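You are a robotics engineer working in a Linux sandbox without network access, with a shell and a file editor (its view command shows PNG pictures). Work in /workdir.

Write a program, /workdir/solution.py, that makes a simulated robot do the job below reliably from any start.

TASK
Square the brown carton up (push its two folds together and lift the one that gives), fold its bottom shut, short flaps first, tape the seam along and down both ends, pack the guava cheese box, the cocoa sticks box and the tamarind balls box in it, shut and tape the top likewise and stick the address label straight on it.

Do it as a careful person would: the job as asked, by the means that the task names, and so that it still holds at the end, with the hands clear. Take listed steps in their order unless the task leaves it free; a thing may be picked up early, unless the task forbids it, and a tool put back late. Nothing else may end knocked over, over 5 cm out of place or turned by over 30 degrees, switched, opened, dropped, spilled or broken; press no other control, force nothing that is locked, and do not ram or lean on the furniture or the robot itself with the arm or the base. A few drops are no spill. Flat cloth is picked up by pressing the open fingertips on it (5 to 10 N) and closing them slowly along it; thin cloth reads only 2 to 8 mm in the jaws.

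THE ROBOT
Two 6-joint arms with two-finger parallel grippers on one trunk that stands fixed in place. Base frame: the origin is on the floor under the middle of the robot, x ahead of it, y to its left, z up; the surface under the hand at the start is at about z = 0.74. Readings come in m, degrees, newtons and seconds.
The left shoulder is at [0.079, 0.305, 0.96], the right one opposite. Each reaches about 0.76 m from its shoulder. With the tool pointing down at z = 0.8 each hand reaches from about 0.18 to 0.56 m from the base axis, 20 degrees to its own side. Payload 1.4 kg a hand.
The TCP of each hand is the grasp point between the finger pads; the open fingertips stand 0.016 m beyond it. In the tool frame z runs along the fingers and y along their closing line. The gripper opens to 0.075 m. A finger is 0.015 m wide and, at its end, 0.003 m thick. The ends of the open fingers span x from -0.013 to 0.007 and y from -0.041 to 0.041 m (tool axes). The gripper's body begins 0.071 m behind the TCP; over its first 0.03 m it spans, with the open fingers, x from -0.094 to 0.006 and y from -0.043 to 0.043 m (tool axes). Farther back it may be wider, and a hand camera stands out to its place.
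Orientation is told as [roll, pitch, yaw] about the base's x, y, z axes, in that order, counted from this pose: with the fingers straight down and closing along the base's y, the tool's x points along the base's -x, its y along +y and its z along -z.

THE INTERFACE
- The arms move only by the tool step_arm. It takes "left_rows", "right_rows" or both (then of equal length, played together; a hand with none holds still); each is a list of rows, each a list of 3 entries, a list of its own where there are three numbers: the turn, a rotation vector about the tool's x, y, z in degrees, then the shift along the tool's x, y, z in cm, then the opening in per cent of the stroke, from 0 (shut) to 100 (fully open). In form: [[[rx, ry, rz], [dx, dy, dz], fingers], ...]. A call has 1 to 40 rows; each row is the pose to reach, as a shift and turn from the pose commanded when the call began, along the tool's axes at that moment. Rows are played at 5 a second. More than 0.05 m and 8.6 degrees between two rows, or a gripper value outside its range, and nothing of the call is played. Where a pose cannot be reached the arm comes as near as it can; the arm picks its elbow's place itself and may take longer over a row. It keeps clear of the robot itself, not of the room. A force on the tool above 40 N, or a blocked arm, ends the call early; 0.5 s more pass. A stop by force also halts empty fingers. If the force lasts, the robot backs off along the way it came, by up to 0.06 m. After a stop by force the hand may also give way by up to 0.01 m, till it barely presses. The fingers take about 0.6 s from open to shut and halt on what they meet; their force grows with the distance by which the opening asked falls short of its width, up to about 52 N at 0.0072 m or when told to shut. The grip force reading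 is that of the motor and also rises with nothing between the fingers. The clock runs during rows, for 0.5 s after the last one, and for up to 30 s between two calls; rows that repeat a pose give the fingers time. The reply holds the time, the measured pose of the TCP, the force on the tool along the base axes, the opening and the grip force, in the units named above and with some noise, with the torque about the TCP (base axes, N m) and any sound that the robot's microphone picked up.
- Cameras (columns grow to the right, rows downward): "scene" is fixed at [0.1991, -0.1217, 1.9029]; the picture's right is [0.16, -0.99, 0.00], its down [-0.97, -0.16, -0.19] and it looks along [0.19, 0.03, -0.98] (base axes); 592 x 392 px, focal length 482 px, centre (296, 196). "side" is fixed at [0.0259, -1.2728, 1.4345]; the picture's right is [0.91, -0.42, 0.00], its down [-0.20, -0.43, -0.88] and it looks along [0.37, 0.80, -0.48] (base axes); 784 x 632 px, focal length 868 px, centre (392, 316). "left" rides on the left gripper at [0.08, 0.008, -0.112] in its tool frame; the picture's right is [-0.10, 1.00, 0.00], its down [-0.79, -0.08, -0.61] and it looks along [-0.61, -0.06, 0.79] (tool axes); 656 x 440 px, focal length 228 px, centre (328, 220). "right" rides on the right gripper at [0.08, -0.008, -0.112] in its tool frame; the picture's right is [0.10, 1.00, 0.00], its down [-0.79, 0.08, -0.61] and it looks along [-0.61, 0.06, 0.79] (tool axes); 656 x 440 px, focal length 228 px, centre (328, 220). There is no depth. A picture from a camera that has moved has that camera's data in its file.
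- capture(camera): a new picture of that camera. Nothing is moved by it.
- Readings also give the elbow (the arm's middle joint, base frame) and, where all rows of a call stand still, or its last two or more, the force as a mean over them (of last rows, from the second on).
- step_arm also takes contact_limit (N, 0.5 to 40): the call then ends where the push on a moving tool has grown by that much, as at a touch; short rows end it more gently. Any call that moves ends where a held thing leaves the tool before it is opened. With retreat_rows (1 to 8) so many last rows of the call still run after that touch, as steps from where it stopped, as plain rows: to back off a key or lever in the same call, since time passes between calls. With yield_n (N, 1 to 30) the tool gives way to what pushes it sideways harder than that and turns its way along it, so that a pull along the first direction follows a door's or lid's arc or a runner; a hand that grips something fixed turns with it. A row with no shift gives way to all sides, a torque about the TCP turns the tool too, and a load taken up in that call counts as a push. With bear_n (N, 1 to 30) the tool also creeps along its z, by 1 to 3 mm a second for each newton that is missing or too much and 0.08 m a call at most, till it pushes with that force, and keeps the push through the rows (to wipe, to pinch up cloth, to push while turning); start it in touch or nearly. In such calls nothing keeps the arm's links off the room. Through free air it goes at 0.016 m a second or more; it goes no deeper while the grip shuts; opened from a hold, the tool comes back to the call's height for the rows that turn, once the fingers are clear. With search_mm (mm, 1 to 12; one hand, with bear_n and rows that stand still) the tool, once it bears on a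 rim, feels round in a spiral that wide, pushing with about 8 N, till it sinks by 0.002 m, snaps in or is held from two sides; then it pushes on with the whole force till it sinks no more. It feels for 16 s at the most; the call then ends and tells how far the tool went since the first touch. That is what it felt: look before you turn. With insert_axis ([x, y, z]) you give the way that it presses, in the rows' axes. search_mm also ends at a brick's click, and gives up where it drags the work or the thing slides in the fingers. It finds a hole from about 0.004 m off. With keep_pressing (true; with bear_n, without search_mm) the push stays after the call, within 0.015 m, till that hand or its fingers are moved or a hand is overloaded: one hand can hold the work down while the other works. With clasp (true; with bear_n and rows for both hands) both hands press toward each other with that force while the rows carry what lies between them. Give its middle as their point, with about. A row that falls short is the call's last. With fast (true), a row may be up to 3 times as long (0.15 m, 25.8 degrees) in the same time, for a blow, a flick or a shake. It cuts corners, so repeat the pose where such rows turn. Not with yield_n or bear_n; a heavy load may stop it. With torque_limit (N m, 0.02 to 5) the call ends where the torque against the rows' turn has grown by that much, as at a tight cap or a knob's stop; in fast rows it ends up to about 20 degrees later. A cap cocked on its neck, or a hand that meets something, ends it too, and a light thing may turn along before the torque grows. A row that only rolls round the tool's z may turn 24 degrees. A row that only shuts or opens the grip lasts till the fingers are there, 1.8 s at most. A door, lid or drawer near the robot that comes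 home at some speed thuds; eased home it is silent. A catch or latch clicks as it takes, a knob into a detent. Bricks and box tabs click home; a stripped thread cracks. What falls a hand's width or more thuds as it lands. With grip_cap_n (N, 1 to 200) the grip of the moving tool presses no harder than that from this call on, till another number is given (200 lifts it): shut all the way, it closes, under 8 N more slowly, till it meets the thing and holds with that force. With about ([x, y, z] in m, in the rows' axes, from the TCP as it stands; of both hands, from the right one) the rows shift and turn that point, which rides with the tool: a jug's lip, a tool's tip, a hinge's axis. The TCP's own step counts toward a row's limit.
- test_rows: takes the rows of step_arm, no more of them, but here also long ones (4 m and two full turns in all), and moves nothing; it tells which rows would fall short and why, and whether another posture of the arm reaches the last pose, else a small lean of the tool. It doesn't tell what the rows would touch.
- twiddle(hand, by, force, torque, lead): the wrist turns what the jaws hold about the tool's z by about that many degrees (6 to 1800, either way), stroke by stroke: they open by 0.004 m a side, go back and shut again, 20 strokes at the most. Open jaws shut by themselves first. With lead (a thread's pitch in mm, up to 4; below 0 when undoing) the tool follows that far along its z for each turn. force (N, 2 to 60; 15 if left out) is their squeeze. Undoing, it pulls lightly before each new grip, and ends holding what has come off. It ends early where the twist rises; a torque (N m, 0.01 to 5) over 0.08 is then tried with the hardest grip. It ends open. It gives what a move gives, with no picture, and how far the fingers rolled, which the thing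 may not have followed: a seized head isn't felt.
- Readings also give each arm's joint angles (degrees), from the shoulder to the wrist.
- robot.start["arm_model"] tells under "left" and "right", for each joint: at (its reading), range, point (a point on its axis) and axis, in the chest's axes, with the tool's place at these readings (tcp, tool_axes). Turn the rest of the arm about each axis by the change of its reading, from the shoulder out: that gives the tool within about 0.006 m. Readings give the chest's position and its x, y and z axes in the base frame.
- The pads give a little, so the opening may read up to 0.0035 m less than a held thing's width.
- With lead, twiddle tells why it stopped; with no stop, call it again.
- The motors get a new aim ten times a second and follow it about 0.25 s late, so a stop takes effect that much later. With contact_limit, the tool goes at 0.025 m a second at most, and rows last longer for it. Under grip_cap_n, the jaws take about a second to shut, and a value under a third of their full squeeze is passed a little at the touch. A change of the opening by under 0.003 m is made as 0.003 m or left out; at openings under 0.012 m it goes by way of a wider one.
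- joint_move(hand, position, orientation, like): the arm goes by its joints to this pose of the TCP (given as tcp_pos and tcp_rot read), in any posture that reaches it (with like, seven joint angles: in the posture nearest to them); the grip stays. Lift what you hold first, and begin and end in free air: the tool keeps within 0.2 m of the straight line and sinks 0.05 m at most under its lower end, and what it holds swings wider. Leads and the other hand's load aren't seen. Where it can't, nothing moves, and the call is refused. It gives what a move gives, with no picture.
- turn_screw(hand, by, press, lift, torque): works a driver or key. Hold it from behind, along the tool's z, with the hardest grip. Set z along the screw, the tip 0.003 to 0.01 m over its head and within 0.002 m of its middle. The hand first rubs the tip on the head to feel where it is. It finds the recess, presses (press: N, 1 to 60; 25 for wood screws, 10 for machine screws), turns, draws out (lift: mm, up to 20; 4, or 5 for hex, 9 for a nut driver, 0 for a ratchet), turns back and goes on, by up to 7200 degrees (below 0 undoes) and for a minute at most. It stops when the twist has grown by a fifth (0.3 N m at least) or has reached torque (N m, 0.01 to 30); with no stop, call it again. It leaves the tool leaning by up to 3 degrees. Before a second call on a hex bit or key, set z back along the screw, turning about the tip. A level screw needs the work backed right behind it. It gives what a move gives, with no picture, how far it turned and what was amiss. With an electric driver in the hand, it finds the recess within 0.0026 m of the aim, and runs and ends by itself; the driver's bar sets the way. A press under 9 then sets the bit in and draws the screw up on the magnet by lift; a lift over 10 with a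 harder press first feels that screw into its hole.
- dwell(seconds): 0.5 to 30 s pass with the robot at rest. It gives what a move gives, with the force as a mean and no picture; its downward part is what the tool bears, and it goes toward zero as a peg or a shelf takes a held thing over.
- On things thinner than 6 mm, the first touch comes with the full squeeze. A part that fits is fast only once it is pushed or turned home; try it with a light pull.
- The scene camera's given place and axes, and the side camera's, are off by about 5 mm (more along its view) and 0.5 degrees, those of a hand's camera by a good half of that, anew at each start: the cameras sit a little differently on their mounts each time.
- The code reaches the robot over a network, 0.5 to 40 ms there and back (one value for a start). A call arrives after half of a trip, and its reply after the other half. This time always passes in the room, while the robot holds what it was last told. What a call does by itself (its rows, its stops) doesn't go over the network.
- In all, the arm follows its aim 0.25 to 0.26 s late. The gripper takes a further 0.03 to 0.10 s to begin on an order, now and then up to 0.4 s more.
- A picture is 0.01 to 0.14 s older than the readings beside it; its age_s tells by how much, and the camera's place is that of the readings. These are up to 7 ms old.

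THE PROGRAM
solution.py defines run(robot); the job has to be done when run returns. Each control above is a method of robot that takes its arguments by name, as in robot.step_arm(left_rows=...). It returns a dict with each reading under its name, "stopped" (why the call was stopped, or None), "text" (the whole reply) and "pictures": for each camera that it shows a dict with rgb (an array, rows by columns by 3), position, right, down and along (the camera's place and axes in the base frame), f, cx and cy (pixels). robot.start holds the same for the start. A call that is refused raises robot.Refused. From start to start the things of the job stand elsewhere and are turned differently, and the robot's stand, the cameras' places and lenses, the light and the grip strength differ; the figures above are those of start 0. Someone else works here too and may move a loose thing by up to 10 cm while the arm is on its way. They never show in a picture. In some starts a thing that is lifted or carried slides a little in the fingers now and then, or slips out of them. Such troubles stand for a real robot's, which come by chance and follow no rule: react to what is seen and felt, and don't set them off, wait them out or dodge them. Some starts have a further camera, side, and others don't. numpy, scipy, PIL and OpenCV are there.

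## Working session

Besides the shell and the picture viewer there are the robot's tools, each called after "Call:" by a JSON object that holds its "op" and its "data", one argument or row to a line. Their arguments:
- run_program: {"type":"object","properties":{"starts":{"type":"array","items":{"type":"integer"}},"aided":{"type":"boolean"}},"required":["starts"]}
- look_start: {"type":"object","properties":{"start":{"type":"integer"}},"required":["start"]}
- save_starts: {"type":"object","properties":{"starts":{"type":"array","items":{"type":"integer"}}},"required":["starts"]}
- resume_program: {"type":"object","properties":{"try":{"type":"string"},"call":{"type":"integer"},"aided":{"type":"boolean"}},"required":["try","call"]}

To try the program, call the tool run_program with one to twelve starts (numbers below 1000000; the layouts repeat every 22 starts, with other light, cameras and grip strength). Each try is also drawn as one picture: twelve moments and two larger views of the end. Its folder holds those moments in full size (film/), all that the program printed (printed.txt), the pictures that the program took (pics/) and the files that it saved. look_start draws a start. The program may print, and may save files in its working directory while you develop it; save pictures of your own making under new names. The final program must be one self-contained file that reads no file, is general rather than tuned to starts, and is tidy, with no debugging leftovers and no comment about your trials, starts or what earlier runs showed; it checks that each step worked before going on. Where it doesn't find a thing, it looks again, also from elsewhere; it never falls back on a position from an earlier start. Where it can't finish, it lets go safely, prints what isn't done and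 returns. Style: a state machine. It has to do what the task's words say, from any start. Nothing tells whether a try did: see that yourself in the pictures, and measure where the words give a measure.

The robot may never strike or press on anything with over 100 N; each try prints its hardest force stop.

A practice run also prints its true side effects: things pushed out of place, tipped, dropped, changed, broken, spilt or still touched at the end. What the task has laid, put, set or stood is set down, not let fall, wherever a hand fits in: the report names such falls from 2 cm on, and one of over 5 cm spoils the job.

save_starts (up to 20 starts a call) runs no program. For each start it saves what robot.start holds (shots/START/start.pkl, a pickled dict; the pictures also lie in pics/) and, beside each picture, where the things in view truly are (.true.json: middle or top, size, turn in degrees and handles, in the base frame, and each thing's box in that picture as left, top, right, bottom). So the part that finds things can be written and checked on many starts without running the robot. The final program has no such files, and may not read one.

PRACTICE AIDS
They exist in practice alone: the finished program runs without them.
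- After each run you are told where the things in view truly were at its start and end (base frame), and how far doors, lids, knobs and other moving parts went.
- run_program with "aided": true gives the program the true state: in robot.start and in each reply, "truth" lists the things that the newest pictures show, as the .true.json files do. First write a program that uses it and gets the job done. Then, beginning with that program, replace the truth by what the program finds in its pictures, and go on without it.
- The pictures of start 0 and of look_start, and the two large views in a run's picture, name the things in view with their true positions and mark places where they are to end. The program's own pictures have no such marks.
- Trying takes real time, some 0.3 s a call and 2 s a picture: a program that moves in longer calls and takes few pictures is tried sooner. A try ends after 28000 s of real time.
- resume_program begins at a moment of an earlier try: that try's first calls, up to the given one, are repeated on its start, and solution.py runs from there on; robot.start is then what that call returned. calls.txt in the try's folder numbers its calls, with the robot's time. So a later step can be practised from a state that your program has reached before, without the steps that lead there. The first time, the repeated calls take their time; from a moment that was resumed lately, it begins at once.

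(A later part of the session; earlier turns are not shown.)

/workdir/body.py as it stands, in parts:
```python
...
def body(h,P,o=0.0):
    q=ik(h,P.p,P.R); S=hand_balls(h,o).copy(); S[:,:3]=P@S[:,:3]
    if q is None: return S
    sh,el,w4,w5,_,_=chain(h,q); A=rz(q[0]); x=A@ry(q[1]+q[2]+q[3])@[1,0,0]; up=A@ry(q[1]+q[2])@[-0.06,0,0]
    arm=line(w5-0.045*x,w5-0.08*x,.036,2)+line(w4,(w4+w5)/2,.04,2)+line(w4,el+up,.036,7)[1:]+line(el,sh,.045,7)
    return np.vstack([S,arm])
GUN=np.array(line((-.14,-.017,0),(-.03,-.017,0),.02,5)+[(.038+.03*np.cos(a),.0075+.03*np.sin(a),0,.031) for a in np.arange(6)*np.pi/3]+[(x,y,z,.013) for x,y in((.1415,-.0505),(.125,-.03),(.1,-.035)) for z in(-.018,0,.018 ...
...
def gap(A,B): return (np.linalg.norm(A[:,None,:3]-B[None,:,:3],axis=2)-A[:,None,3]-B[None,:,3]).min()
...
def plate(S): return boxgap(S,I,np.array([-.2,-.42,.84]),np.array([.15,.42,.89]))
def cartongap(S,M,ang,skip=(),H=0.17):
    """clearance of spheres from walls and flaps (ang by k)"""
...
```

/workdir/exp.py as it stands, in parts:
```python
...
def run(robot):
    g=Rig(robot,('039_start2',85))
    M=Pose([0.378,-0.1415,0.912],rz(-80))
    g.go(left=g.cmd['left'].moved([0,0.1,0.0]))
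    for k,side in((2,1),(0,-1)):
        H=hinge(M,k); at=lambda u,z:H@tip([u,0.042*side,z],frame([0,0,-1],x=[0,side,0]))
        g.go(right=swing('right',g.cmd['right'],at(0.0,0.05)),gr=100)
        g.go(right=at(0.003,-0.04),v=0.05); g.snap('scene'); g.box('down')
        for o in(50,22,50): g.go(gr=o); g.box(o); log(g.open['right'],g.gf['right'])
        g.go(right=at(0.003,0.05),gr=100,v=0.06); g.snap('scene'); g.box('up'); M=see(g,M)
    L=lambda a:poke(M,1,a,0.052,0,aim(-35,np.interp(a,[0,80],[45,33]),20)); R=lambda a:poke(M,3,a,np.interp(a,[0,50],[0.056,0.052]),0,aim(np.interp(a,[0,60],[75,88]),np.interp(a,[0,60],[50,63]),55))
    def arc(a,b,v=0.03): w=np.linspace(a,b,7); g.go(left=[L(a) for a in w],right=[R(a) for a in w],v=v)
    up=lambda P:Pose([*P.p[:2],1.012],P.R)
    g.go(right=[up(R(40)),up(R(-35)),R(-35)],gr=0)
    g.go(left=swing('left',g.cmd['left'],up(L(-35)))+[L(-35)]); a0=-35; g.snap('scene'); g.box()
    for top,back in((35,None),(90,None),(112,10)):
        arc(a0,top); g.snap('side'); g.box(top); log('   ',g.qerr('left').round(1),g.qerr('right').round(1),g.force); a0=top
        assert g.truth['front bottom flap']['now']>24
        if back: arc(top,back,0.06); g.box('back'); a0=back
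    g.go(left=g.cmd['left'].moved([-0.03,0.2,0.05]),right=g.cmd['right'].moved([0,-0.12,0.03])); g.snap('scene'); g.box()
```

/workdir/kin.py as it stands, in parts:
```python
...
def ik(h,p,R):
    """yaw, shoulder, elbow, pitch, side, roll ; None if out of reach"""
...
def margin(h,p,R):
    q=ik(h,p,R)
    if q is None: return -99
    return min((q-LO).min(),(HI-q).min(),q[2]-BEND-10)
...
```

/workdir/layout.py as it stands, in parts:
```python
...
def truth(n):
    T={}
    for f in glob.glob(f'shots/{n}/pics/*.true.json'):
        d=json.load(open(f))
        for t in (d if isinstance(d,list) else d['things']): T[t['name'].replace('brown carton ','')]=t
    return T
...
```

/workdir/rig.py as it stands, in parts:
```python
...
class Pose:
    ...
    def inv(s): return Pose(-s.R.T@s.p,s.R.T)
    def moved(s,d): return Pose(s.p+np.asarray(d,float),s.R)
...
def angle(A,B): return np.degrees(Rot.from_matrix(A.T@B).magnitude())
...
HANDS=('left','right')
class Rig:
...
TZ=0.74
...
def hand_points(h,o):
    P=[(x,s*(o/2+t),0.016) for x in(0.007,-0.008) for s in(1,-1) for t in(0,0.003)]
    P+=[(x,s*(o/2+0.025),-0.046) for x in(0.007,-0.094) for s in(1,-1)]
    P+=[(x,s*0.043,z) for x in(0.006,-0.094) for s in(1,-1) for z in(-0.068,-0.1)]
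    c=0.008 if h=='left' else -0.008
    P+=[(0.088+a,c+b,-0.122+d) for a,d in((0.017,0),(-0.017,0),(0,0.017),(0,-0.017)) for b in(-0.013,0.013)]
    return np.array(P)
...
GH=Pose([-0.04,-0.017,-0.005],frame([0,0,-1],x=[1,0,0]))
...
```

Call:
{"op": "resume_program", "data": {
  "try": "039_start2",
  "call": 85,
  "aided": true
}}

```text
start 2: the program ran to its end; ended at 177 s after 3 calls; force stops 1, the hardest at 47 N; side effects: parcel front bottom is still touched; picture: runs/041_start2/film.png
truly, at the start (base frame, m): brown carton middle [0.399, -0.11, 0.742], turned -3.0 degrees; guava cheese box middle [0.344, 0.06, 0.756], turned 5.0 degrees; brown carton inside top [0.397, -0.154, 0.813], turned -3.0 degrees; cocoa sticks box middle [0.426, 0.144, 0.758], turned -18.0 degrees; tamarind balls box middle [0.479, 0.315, 0.759], turned 31.0 degrees; address label middle [0.589, 0.226, 0.815], turned -120.0 degrees; brown carton left bottom flap middle [0.359, -0.19, 0.748], turned to 0.0 degrees (shut 90.0, open 0.0); brown carton left wall middle [0.364, -0.107, 0.748], turned to 2.0 degrees (shut 90.0, open 0.0); brown carton front bottom flap middle [0.394, -0.196, 0.742], turned to 0.0 degrees (shut 90.0, open 0.0); brown carton left top flap middle [0.369, -0.025, 0.748], turned to 0.0 degrees (shut 90.0, open 0.0); brown carton front top flap middle [0.405, -0.023, 0.742], turned to 0.0 degrees (shut 90.0, open 0.0); brown carton back bottom flap middle [0.534, -0.204, 0.751], turned to 0.0 degrees (shut 90.0, open 0.0); brown carton back wall middle [0.539, -0.118, 0.751], turned to 178.0 degrees (shut 90.0, open 0.0); brown carton back top flap middle [0.544, -0.032, 0.751], turned to 0.0 degrees (shut 90.0, open 0.0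); brown carton right top flap middle [0.579, -0.038, 0.744], turned to -0.0 degrees (shut 90.0, open 0.0); label feeder middle [0.622, 0.207, 0.777], turned -120.0 degrees
truly, at the end (base frame, m): brown carton middle [0.403, -0.097, 0.861], turned -60.0 degrees; guava cheese box middle [0.344, 0.06, 0.756], turned 5.0 degrees; brown carton inside top [0.465, -0.061, 0.906], turned -60.0 degrees; cocoa sticks box middle [0.426, 0.144, 0.758], turned -18.0 degrees; tamarind balls box middle [0.479, 0.315, 0.759], turned 31.0 degrees; address label middle [0.589, 0.226, 0.815], turned -120.0 degrees; brown carton front bottom flap middle [0.404, -0.097, 0.948], turned to 0.6 degrees (shut 90.0, open 0.0); brown carton right bottom flap middle [0.504, -0.124, 0.918], turned to 73.0 degrees (shut 90.0, open 0.0); brown carton right wall middle [0.52, -0.154, 0.861], turned to 88.6 degrees (shut 90.0, open 0.0); brown carton left bottom flap middle [0.429, 0.001, 0.92], turned to 70.1 degrees (shut 90.0, open 0.0); brown carton front top flap middle [0.4, -0.099, 0.775], turned to -6.1 degrees (shut 90.0, open 0.0); brown carton left wall middle [0.412, 0.03, 0.861], turned to 88.6 degrees (shut 90.0, open 0.0); brown carton right top flap middle [0.52, -0.155, 0.779], turned to -0.9 degrees (shut 90.0, open 0.0); brown carton back bottom flap middle [0.529, -0.027, 0.948], turned to 0.5 degrees (shut 90.0, open 0.0); brown carton back wall middle [0.529, -0.027, 0.861], turned to 91.4 degrees (shut 90.0, open 0.0); brown carton left top flap middle [0.412, 0.03, 0.779], turned to -0.3 degrees (shut 90.0, open 0.0)
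truly, parts that move: brown carton left bottom flap turns from 90 (shut) to 0 (open) degrees: 0 at the start, 0 to 70.1 on the way, 70.1 at the end; brown carton left wall turns from 90 (shut) to 0 (open) degrees: 2 at the start, 2 to 88.6 on the way, 88.6 at the end; brown carton front bottom flap turns from 90 (shut) to 0 (open) degrees: 0 at the start, -1.4 to 2.1 on the way, 0.6 at the end; brown carton left top flap turns from 90 (shut) to 0 (open) degrees: 0 at the start, -0.9 to 0 on the way, -0.3 at the end; brown carton front top flap turns from 90 (shut) to 0 (open) degrees: 0 at the start, -6.1 to 0.1 on the way, -6.1 at the end; brown carton back bottom flap turns from 90 (shut) to 0 (open) degrees: 0 at the start, 0 to 0.5 on the way, 0.5 at the end; brown carton back wall turns from 90 (shut) to 0 (open) degrees: 178 at the start, 91.4 to 178 on the way, 91.4 at the end; brown carton back top flap turns from 90 (shut) to 0 (open) degrees: 0 at the start, 0 to 0 on the way, 0 at the end
```

```bash
cd /workdir; W=150 ./L 3 0.6
```

```text
runs/041_start2
   ! 88 ['stopped in row 10 (right hand): the force on the tool passed its limit at 47 N (the readings are from after the stop); the commanded pose is
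    ~~~~~~~^^^^^^^
  File "/workdir/exp.py", line 9, in run
    g.go(right=at(0.003,-0.04),v=0.05); g.snap('scene'); g.box('down')
    ~~~~^^^^^^^^^^^^^^^^^^^^^^^^^^^^^^
  File "/workdir/rig.py", line 99, in go
    return s.play(paths,**kw)
           ~~~~~~^^^^^^^^^^^^
RuntimeError: stopped in row 10 (right hand): the force on the tool passed its limit at 47 N (the readings are fro
```

```bash
cd /workdir; cat > dry.py <<'E'
import sys,os,pickle,shutil
sys.path.insert(0,'/workdir'); os.chdir('/workdir')
import rig, layout
from body import *
n=int(sys.argv[1]); T=layout.truth(n)
st=pickle.load(open(f'shots/{n}/start.pkl','rb')); st['truth']=list(T.values())
shutil.rmtree('/tmp/dry',ignore_errors=True); os.makedirs('/tmp/dry'); os.chdir('/tmp/dry')
class R: start=st
def call(s,name,**kw):
    s.n+=1; worst={}; o={h:s.grip[h]*0.00075 for h in HANDS}
    def note(k,v,lim,*info):
        if v<lim and v<worst.get(k,(9e9,))[0]: worst[k]=(round(float(v),3),*info)
    cur=dict(s.sent)
    for i in range(max(len(kw.get(h+'_rows',[])) for h in HANDS)):
        for h in HANDS:
            if h+'_rows' not in kw: continue
            r=kw[h+'_rows'][i]; o[h]=r[2]*0.00075
            P=s.sent[h]@Pose(np.array(r[1])/100,Rot.from_rotvec(np.radians(r[0])).as_matrix()); s.meas[h]=P.moved([0,0,max(0,TZ-(P@hand_points(h,o[h]))[:,2].min())])
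            if np.linalg.norm(P.p-cur[h].p)>0.05 or angle(P.R,cur[h].R)>8.6: print('step too long',s.n,h)
            cur[h]=P; q=ik(h,P.p,P.R)
            note(h+' margin',margin(h,P.p,P.R),2,i,None if q is None else q.round())
        S={h:body(h,cur[h],o[h]) for h in HANDS}
        if s.load['right']: S['right']=np.vstack([S['right'],moved(cur['right']@GH.inv(),GUN)])
        note('arms',gap(S['left'],S['right']),0.012,i)
        for h in HANDS:
            if h+'_rows' not in kw: continue
            note(h+' plate',plate(S[h][:-7]),0.005,i)
            if getattr(s,'obst',None): note(h+' carton',cartongap(S[h],*s.obst),0.003,i)
    if worst: print('call',s.n,worst)
    s.last={'stopped':None,'text':'','pictures':st['pictures']}
    return s.last
Rig.call=call
Rig.snap=lambda s,*a:call(s,'capture')
import exp; exp.run(R); print('dry ok')
E
sed -i "s/    g.go(left=g.cmd\['left'\].moved(\[0,0.1,0.0\]))/&; g.obst=(M,[0]*4,[0,2])/; s/    for top,back in/    g.obst=None\n&/" exp.py; python3 -O dry.py 2
```

```text
call 87 {'right carton': (-0.004, 8)}
call 91 {'right carton': (-0.001, 0)}
call 99 {'right carton': (-0.001, 0)}
dry ok
```

```bash
cd /workdir; sed -i "s/g.go(right=swing('right',g.cmd\['right'\],at(0.0,0.05)),gr=100)/g.go(right=(swing('right',g.cmd['right'],at(-0.05,0.09)) if k else [])+[at(0.0,0.05)],gr=100)/" exp.py; python3 -O dry.py 2
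```

```text
call 91 {'right carton': (-0.001, 0)}
call 99 {'right carton': (-0.001, 0)}
dry ok
```

Call:
{"op": "resume_program", "data": {
  "try": "039_start2",
  "call": 85,
  "aided": true
}}

```text
start 2: the program ran to its end; ended at 204 s after 19 calls; force stops 0; side effects: none; picture: runs/042_start2/film.png
truly, at the start (base frame, m): brown carton middle [0.399, -0.11, 0.742], turned -3.0 degrees; guava cheese box middle [0.344, 0.06, 0.756], turned 5.0 degrees; brown carton inside top [0.397, -0.154, 0.813], turned -3.0 degrees; cocoa sticks box middle [0.426, 0.144, 0.758], turned -18.0 degrees; tamarind balls box middle [0.479, 0.315, 0.759], turned 31.0 degrees; address label middle [0.589, 0.226, 0.815], turned -120.0 degrees; brown carton left bottom flap middle [0.359, -0.19, 0.748], turned to 0.0 degrees (shut 90.0, open 0.0); brown carton left wall middle [0.364, -0.107, 0.748], turned to 2.0 degrees (shut 90.0, open 0.0); brown carton front bottom flap middle [0.394, -0.196, 0.742], turned to 0.0 degrees (shut 90.0, open 0.0); brown carton left top flap middle [0.369, -0.025, 0.748], turned to 0.0 degrees (shut 90.0, open 0.0); brown carton front top flap middle [0.405, -0.023, 0.742], turned to 0.0 degrees (shut 90.0, open 0.0); brown carton back bottom flap middle [0.534, -0.204, 0.751], turned to 0.0 degrees (shut 90.0, open 0.0); brown carton back wall middle [0.539, -0.118, 0.751], turned to 178.0 degrees (shut 90.0, open 0.0); brown carton back top flap middle [0.544, -0.032, 0.751], turned to 0.0 degrees (shut 90.0, open 0.0); brown carton right top flap middle [0.579, -0.038, 0.744], turned to -0.0 degrees (shut 90.0, open 0.0); label feeder middle [0.622, 0.207, 0.777], turned -120.0 degrees
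truly, at the end (base frame, m): brown carton middle [0.306, -0.159, 0.861], turned -69.0 degrees; guava cheese box middle [0.344, 0.06, 0.756], turned 5.0 degrees; brown carton inside top [0.373, -0.133, 0.906], turned -69.0 degrees; cocoa sticks box middle [0.426, 0.144, 0.758], turned -18.0 degrees; tamarind balls box middle [0.479, 0.315, 0.759], turned 31.0 degrees; address label middle [0.589, 0.226, 0.815], turned -120.0 degrees; brown carton back bottom flap middle [0.442, -0.113, 0.948], turned to 0.5 degrees (shut 90.0, open 0.0); brown carton front bottom flap middle [0.305, -0.159, 0.948], turned to -1.4 degrees (shut 90.0, open 0.0); brown carton back wall middle [0.442, -0.113, 0.861], turned to 92.8 degrees (shut 90.0, open 0.0); brown carton right bottom flap middle [0.401, -0.202, 0.911], turned to 86.2 degrees (shut 90.0, open 0.0); brown carton left bottom flap middle [0.347, -0.07, 0.909], turned to 89.5 degrees (shut 90.0, open 0.0); brown carton right wall middle [0.413, -0.236, 0.861], turned to 87.2 degrees (shut 90.0, open 0.0); brown carton left wall middle [0.336, -0.036, 0.861], turned to 87.2 degrees (shut 90.0, open 0.0); brown carton back top flap middle [0.442, -0.113, 0.775], turned to 1.1 degrees (shut 90.0, open 0.0); brown carton right top flap middle [0.413, -0.236, 0.779], turned to -0.3 degrees (shut 90.0, open 0.0); brown carton front top flap middle [0.306, -0.159, 0.775], turned to 0.2 degrees (shut 90.0, open 0.0)
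truly, parts that move: brown carton left bottom flap turns from 90 (shut) to 0 (open) degrees: 0 at the start, 0 to 163.9 on the way, 89.5 at the end; brown carton left wall turns from 90 (shut) to 0 (open) degrees: 2 at the start, 2 to 89.4 on the way, 87.2 at the end; brown carton front bottom flap turns from 90 (shut) to 0 (open) degrees: 0 at the start, -1.4 to 0 on the way, -1.4 at the end; brown carton left top flap turns from 90 (shut) to 0 (open) degrees: 0 at the start, -0.9 to 0 on the way, -0.9 at the end; brown carton front top flap turns from 90 (shut) to 0 (open) degrees: 0 at the start, 0 to 0.2 on the way, 0.2 at the end; brown carton back bottom flap turns from 90 (shut) to 0 (open) degrees: 0 at the start, 0 to 0.5 on the way, 0.5 at the end; brown carton back wall turns from 90 (shut) to 0 (open) degrees: 178 at the start, 90.6 to 178 on the way, 92.8 at the end; brown carton back top flap turns from 90 (shut) to 0 (open) degrees: 0 at the start, 0 to 1.2 on the way, 1.1 at the end
```

```bash
cd /workdir; W=150 ./L 3 0.6
```

```text
runs/042_start2
[89] t=177.4 down box [0.307, -0.151, 0.861] -80.0 90 wall [87.3, 87.3, 92.7] bot LRFB [70.1, 136.2, -1.4, 0.5] top [None, -0.3, 0.1, 1.2]
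[90] t=179.3 50 box [0.302, -0.168, 0.861] -74.0 90 wall [87.4, 87.4, 92.6] bot LRFB [70.0, 142.5, -1.4, 0.5] top [None, -0.3, 0.2, 1.1]
0.0359 2.7
[91] t=180.5 22 box [0.3, -0.159, 0.861] -73.0 90 wall [87.3, 87.3, 92.7] bot LRFB [70.0, 165.0, -1.4, 0.5] top [None, -0.3, 0.2, 1.1]
0.0148 3.1
[92] t=181.2 50 box [0.299, -0.172, 0.861] -70.0 90 wall [87.2, 87.2, 92.8] bot LRFB [70.0, 141.3, -1.4, 0.5] top [None, -0.3, 0.2, 1.1]
0.0378 0.5
[94] t=183.3 up box [0.302, -0.183, 0.861] -68.0 90 wall [87.2, 87.2, 92.8] bot LRFB [70.0, 93.7, -1.4, 0.5] top [None, -0.3, 0.2, 1.1]
  rim [ 0.37   -0.1595  0.912 ] -68.3
[97] t=187.8 down box [0.302, -0.183, 0.861] -68.0 90 wall [87.2, 87.2, 92.8] bot LRFB [135.0, 86.9, -1.4, 0.5] top [-0.9, None, 0.2, 1.1]
[98] t=189.8 50 box [0.305, -0.179, 0.861] -69.0 90 wall [89.4, 89.4, 90.6] bot LRFB [152.9, 86.3, -1.4, 0.5] top [-0.9, None, 0.2, 1.1]
0.0281 2.5
[99] t=191.3 22 box [0.317, -0.18, 0.861] -65.0 90 wall [89.1, 89.1, 90.9] bot LRFB [163.9, 86.2, -1.4, 0.5] top [-0.9, None, 0.2, 1.1]
0.0168 1.6
[100] t=196.9 50 box [0.312, -0.171, 0.861] -66.0 90 wall [87.6, 87.6, 92.4] bot LRFB [144.6, 86.2, -1.4, 0.5] top [-0.9, -0.3, 0.2, 1.1]
0.0378 0.4
[102] t=199.0 up box [0.306, -0.159, 0.861] -69.0 90 wall [87.2, 87.2, 92.8] bot LRFB [89.5, 86.2, -1.4, 0.5] top [-0.9, -0.3, 0.2, 1.1]
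  rim [ 0.374 -0.136  0.912] -68.8
   ! 104 ['left hand out of reach, approached as far as the arm can: row 9 (row 9: the arm would meet the other arm; short by 0.006 m and 1.0 degrees)
    ~~~~~~~^^^^^^^
  File "/workdir/exp.py", line 16, in run
    g.go(left=swing('left',g.cmd['left'],up(L(-35)))+[L(-35)]); a0=-35; g.snap('scene'); g.box()
    ~~~~^^^^^^^^^^^^^^^^^^^^^^^^^^^^^^^^^^^^^^^^^^^^^^^^^^^^^^
  File "/workdir/rig.py", line 99, in go
    return s.play(paths,**kw)
           ~~~~~~^^^^^^^^^^^^
RuntimeError: reach
```

```bash
cd /workdir; ls; wc -l *.py; cat rig.py
```

```text
L
__pycache__
body.py
dry.py
exp.py
feas.py
kin.py
layout.py
map.py
mont.py
pics
rig.py
runs
shots
solution.py
start0
tmp
vis.py
   37 body.py
   34 dry.py
   22 exp.py
   13 feas.py
   49 kin.py
   13 layout.py
   24 map.py
   18 mont.py
  219 rig.py
    8 solution.py
   27 vis.py
  464 total
import numpy as np, pickle, time, os
from kin import *
from PIL import Image
class Pose:
    def __init__(s,p,R): s.p=np.array(p,float); s.R=np.array(R,float)
    def __matmul__(s,o):
        if isinstance(o,Pose): return Pose(s.p+s.R@o.p,s.R@o.R)
        return np.asarray(o,float)@s.R.T+s.p
    def inv(s): return Pose(-s.R.T@s.p,s.R.T)
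    def moved(s,d): return Pose(s.p+np.asarray(d,float),s.R)
    def along(s,d): return Pose(s.p+s.R@np.asarray(d,float),s.R)
    def __repr__(s): return f'{s.p.round(4).tolist()} {R2rpy(s.R).round(1).tolist()}'
def angle(A,B): return np.degrees(Rot.from_matrix(A.T@B).magnitude())
def blend(a,b,t):
    return Pose(a.p+(b.p-a.p)*t,a.R@Rot.from_rotvec(Rot.from_matrix(a.R.T@b.R).as_rotvec()*t).as_matrix())
def log(*a):
    with open('log.txt','a') as f: print(*a,file=f)
HANDS=('left','right')
class Rig:
    def __init__(s,robot,resume=None):
        s.robot=robot; s.n=0; s.meas={};s.force={};s.open={};s.gf={};s.torque={};s.truth={};s.t=0
        s.read(robot.start); s.bias={h:np.zeros(6) for h in HANDS}; s.push={h:np.zeros(6) for h in HANDS}; s.load={h:None for h in HANDS}
        if resume:
            d=pickle.load(open(f'/workdir/runs/{resume[0]}/st/{resume[1]}.pkl','rb'))
            s.__dict__.update(d)
        else:
            s.cmd=dict(s.meas); s.grip={h:100 for h in HANDS}; s.mem={}
        if not hasattr(s,'sent'): s.sent=dict(s.cmd)
        os.makedirs('st',exist_ok=True); os.makedirs('im',exist_ok=True)
    def read(s,r):
        for h in HANDS:
            if h+'_tcp_pos' in r:
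                s.meas[h]=Pose(r[h+'_tcp_pos'],rpy2R(r[h+'_tcp_rot']))
                s.force[h]=np.array(r.get(h+'_mean force',r[h+'_contact_force']))
                s.open[h]=r[h+'_opening']; s.gf[h]=r[h+'_grasp_force']; s.torque[h]=r[h+'_torque']
        if 'truth' in r:
            new={t['name'].replace('brown carton ',''):t for t in r['truth']}
            if 'brown carton' not in new and 'front top flap' in new and 'front bottom flap' in new:
                c=(np.array(new['front top flap']['pivot'])+new['front bottom flap']['pivot'])/2; a=new['front top flap']['axis']
                new['brown carton']={'centre':c.round(4).tolist(),'yaw':round(float(np.degrees(np.arctan2(a[1],a[0]))),1),'tilt':None}
            for k,t in list(s.truth.items()):
                if k not in new and 'now' not in t: new[k]=dict(t,old=True)
            s.truth=new
        s.t=r.get('time',s.t)
    def call(s,name,**kw):
        r=getattr(s.robot,name)(**kw); s.n+=1; s.read(r); s.last=r
        extra=[l for l in r['text'].split('\n') if not l.startswith(('time','left_','right_','chest','taken','stops so')) and 'joints allow' not in l and 'as much as was asked' not in l]
        if extra: log('   !',s.n,[e[:150] for e in extra])
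        return r
    def save(s):
        pickle.dump({k:v for k,v in s.__dict__.items() if k not in('robot','last')},open(f'st/{s.n}.pkl','wb'))
    def play(s,paths,**kw):
        n=max(len(v) for v in paths.values())
        for i in range(0,n,40):
            args={}; last={}
            for h,v in paths.items():
                c=s.sent[h]; rows=[]
                for P,g,W in v[i:i+40]:
                    low=(P@hand_points(h,g*0.00075))[:,2]
                    if low.min()<TZ-0.02 or low[8:].min()<TZ-0.012: raise RuntimeError(f'table {h} {P} {low.argmin()} {low.min()}')
                    if s.load[h] is not None: W=W+wrench([0,0,s.load[h][0]],P.R@s.load[h][1])
                    if s.bias[h].any() or W.any(): q=ik(h,P.p,P.R); P=fk(h,q+s.bias[h]+flex(h,q,W))
                    last[h]=P
                    rows.append([np.degrees(Rot.from_matrix(c.R.T@P.R).as_rotvec()).tolist(),(100*c.R.T@(P.p-c.p)).tolist(),float(g)])
                args[h+'_rows']=rows
            r=s.call('step_arm',**args,**kw)
            if not r['stopped'] and 'out of reach' in r['text']: r['stopped']='reach'
            for h,v in paths.items():
                s.cmd[h],s.grip[h],s.push[h]=v[i:i+40][-1]
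                s.sent[h]=last[h]
                if r['stopped']: s.sent[h]=s.cmd[h]=s.meas[h]
            s.save()
            if r['stopped']:
                if 'contact_limit' in kw or 'left the tool' in r['stopped']: return r['stopped']
                raise RuntimeError(r['stopped'][:100])
    def go(s,left=None,right=None,gl=None,gr=None,v=0.15,w=35,hold=0,fl=None,fr=None,ramp=False,**kw):
        F={h:s.push[h] if f is None else np.array(f,float) for h,f in zip(HANDS,(fl,fr))}
        way={h:(x if isinstance(x,list) else [x]) for h,x in (('left',left),('right',right)) if x is not None}
        g={'left':gl,'right':gr}
        k=max([len(x) for x in way.values()] or [1])
        for h in HANDS:
            if (g[h] is not None or F[h] is not s.push[h]) and h not in way: way[h]=[s.cmd[h]]
        for h in way: way[h]=way[h]+[way[h][-1]]*(k-len(way[h]))
        dur=[]
        for i in range(k):
            d=1e-6
            for h in way:
                a=way[h][i-1] if i else s.cmd[h]; b=way[h][i]
                d=max(d,np.linalg.norm(b.p-a.p)/v*5,angle(a.R,b.R)/w*5,0 if i else np.linalg.norm((F[h]-s.push[h])[:3])/1.5)
            dur.append(d)
        T=np.r_[0,np.cumsum(dur)]; n=int(np.ceil(T[-1]))
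        paths={h:[] for h in way}
        for t in np.arange(1,n+1)/n*T[-1]:
            i=min(np.searchsorted(T,t)-1,k-1); f=min(1,(t-T[i])/dur[i])
            for h in way:
                a=way[h][i-1] if i else s.cmd[h]
                paths[h].append((blend(a,way[h][i],f),s.grip[h] if g[h] is None else (g[h]+ramp*(s.grip[h]-g[h])*(1-t/T[-1])),F[h]+(s.push[h]-F[h])*(0 if i else 1-f)))
        for h in paths: paths[h]+=[paths[h][-1]]*hold
        return s.play(paths,**kw)
    def jmove(s,h,P):
        r=s.call('joint_move',hand=h,position=P.p.tolist(),orientation=R2rpy(P.R).tolist())
        s.sent[h]=s.cmd[h]=s.meas[h] if r['stopped'] else P
        s.save()
    def qerr(s,h): return ik(h,s.meas[h].p,s.meas[h].R)-ik(h,s.cmd[h].p,s.cmd[h].R)
    def settle(s,h,n=2):
        for i in range(n):
            s.bias[h]=s.bias[h]-s.qerr(h); s.go(**{h:s.cmd[h]})
    def wait(s,t): s.call('dwell',seconds=t); s.save()
    def snap(s,cam,tag=''):
        r=s.call('capture',camera=cam); p=r['pictures'][cam]
        Image.fromarray(p['rgb']).save(f'im/{s.n:03d}_{cam}{tag}.png')
        pickle.dump(dict(p,meas=dict(s.meas),open=dict(s.open),truth=dict(s.truth)),open(f'im/{s.n:03d}_{cam}{tag}.pkl','wb'))
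        s.save()
        return p
    def rep(s,tag='',hands=HANDS):
        for h in hands:
            log(f'[{s.n}] {tag} {h[0]}',s.meas[h],'err',((s.meas[h].p-s.cmd[h].p)*1000).round(1).tolist(),round(angle(s.meas[h].R,s.cmd[h].R),1),'F',s.force[h].round(1).tolist(),'o',s.open[h],s.gf[h])
    def box(s,tag=''):
        t=s.truth; c=t.get('brown carton',{})
        g=lambda n:t.get(n,{}).get('now')
        log(f'[{s.n}] t={s.t} {tag} box',c.get('centre'),c.get('yaw'),c.get('tilt'),'wall',[g(x+' wall') for x in ('left','right','back')],'bot LRFB',[g(x+' bottom flap') for x in('left','right','front','back')],'top',[g(x+' top flap') for x in('left','right','front','back')])
TZ=0.74
def tip(p,R,off=(0,0,0.016)): return Pose(np.asarray(p,float)-R@np.asarray(off,float),R)
def boxpose(g):
    c=g.truth['brown carton']; return Pose([c['centre'][0],c['centre'][1],TZ],rz(c['yaw']))
def down(yaw): return rz(yaw)@R0
def near(a,ref,period=180): return (a-ref+period/2)%period-period/2+ref
def shift_box(g,h,name,xy,yaw):
    t=g.truth[name]; c=np.array(t['centre']); b=np.degrees(np.arctan2(*(c-base(h))[1::-1]))
    R=down(near(t['yaw'],b)); k='gl' if h=='left' else 'gr'
    g.go(**{h:[Pose(c+[0,0,0.1],R),Pose(c+[0,0,0.006],R)],k:100})
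    g.go(**{k:0},hold=5,grip_cap_n=12)
    d=np.r_[xy,c[2]]
    if g.go(**{h:[Pose(c+[0,0,0.06],R),Pose(d+[0,0,0.06],down(yaw)),Pose(d+[0,0,0.006],down(yaw))]}):
        return shift_box(g,h,name,xy,yaw)
    g.go(**{k:100},hold=2,grip_cap_n=200)
    g.go(**{h:Pose(d+[0,0,0.1],down(yaw))})
def drag(g,h,xy,yaw):
    B=boxpose(g); y0=g.truth['brown carton']['yaw']; c=B@[0.07,0,0.012]
    a=near(y0,np.degrees(np.arctan2(*(c-base(h))[1::-1]))-(yaw-y0)/2,90)
    g.go(**{h:[tip(c+[0,0,0.05],down(a)),tip(c+[0,0,-0.003],down(a))]})
    g.go(**{h:tip([*xy,c[2]-0.003],down(a+yaw-y0))},v=0.05,w=15)
    g.go(**{h:g.cmd[h].moved([0,0,0.08])})

def hand_points(h,o):
    P=[(x,s*(o/2+t),0.016) for x in(0.007,-0.008) for s in(1,-1) for t in(0,0.003)]
    P+=[(x,s*(o/2+0.025),-0.046) for x in(0.007,-0.094) for s in(1,-1)]
    P+=[(x,s*0.043,z) for x in(0.006,-0.094) for s in(1,-1) for z in(-0.068,-0.1)]
    c=0.008 if h=='left' else -0.008
    P+=[(0.088+a,c+b,-0.122+d) for a,d in((0.017,0),(-0.017,0),(0,0.017),(0,-0.017)) for b in(-0.013,0.013)]
    return np.array(P)
def best(h,p,Rs): return max(Rs,key=lambda r:margin(h,p,r))
def probe(g,h,P,off,lift=0.004):
    g.go(**{h:P.moved([0,0,0.02])},v=0.08)
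    for i in range(6):
        g.go(**{h:P.moved([0,0,-0.014])},v=0.025,contact_limit=8)
        z=g.meas[h].p[2]; f=g.force[h][2]
        g.go(**{h:Pose([*P.p[:2],z-0.004],P.R)},v=0.02)
        log('  probe',round(z-P.p[2],4),round(g.meas[h].p[2]-P.p[2],4),f,g.force[h][2])
        if z-g.meas[h].p[2]<0.002: break
    dz=(g.meas[h]@off)[2]-TZ
    g.go(**{h:P.moved([0,0,dz+lift])},v=0.05)
    log('probe',h,round(dz,4),round((g.meas[h]@off)[2]-TZ-dz,4)); return dz
def fk(h,q): return Pose(*chain(h,q)[-2:])
def swing(h,A,B,n=12):
    a,b=ik(h,A.p,A.R),ik(h,B.p,B.R)
    return [fk(h,a+(b-a)*t) for t in np.arange(1,n+1)/n]
ROLLER=np.array([0.1415,-0.0505,0])
def gunR(t,psi):
    t=unit(t); up=np.array([0,0,1.]); return np.column_stack([-t,up,np.cross(-t,up)])@rz(-psi)

K=np.array([80,80,80,10.5,10.5,10.5])
def wrench(F,r=(0,0,0)): return np.r_[F,np.cross(r,F)]
def jac(h,q):
    P=fk(h,q); J=[]
    for d in np.eye(6)*0.01:
        Q=fk(h,q+d); J.append(np.r_[Q.p-P.p,Rot.from_matrix(Q.R@P.R.T).as_rotvec()]/np.radians(0.01))
    return np.array(J).T
def flex(h,q,W): return np.degrees(jac(h,q).T@W/K)
def cs(a): return np.cos(np.radians(a)),np.sin(np.radians(a))
def boxfull(g):
    T=g.truth; a=np.array(T['front top flap']['pivot']); b=np.array(T['front bottom flap']['pivot'])
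    x=unit(T['front top flap']['axis']); y=-unit(T['left wall' if 'left wall' in T else 'back wall']['axis'])
    return Pose((a+b)/2,frame(np.cross(x,y),x=x))
def rim(g,end):
    """frame at the centre of the upper rim, x along the seam"""
    T=g.truth; a=np.array(T[f'front {end} flap']['pivot']); b=np.array(T[f'back {end} flap']['pivot'])
    x=T[f'front {end} flap']['axis']; yaw=near(np.degrees(np.arctan2(x[1],x[0])),-45)
    return Pose((a+b)/2,rz(yaw))
def aim(az,el,roll=0): return rz(az)@ry(90+el)@rz(roll)
def hinge(M,k):
    """k: 0 left(-x) 1 front(-y) 2 right 3 back; frame: x inward, z up"""
    R=rz(90*k); return M@Pose(R@[-(0.105,0.07)[k%2],0,(-0.0036,0)[k%2]],R)
def pinch(H,a,r,s,side=1,lean=0):
    F=H@Pose([0,0,0],ry(a))
    return F@tip([0,s*side,r],rx(lean*side)@frame([0,0,-1],x=[0,side,0]))
def yawof(M): return np.degrees(np.arctan2(M.R[1,0],M.R[0,0]))
GH=Pose([-0.04,-0.017,-0.005],frame([0,0,-1],x=[1,0,0]))
def gunpose(g):
    t=g.truth['red tape gun']; return Pose(t['centre'],rz(t['yaw']))
def gun_at(p,t,psi,H=GH):
    R=gunR(t,psi); return Pose(np.asarray(p)-R@ROLLER,R)@H
def take_gun(g):
    g.go(right=swing('right',g.cmd['right'],Pose([0.36,-0.52,0.98],down(-10))),gr=100); g.snap('right')
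    G=gunpose(g); log(g.truth['red tape gun'])
    P=G@GH; need=abs(ik('right',P.p,P.R)[5])-108
    if need>0:
        N=G@Pose([-0.07,-0.017,-0.005],down(0))
        g.go(right=[N.moved([0,0,0.06]),N],v=0.1); g.go(gr=0)
        c=G@[0.04,0,0]; T=Pose(c,rz(need))@Pose(-c,np.eye(3))
        g.go(right=(T@N).moved([0,0,0.002]),v=0.08); g.go(gr=100); g.go(right=g.cmd['right'].moved([0,0,0.12])); g.snap('right'); G=gunpose(g); P=G@GH
    g.go(right=swing('right',g.cmd['right'],P.moved([0,0,0.08])))
    g.go(right=P,v=0.08); g.go(gr=0,hold=1)
    g.load['right']=(3.5,GH.inv()@[0.03,0,0])
    g.go(right=P.moved([0,0,0.12]))
def see(g,M,end='bottom'):
    if os.getcwd()=='/tmp/dry': return M
    N=rim(g,end); N=Pose(N.p,rz(near(yawof(N),yawof(M)))); log('  rim',N.p.round(4),round(yawof(N),1)); return N
def poke(M,k,a,r,s,R): return tip(hinge(M,k)@[r*cs(a)[1],s,r*cs(a)[0]],R)
```

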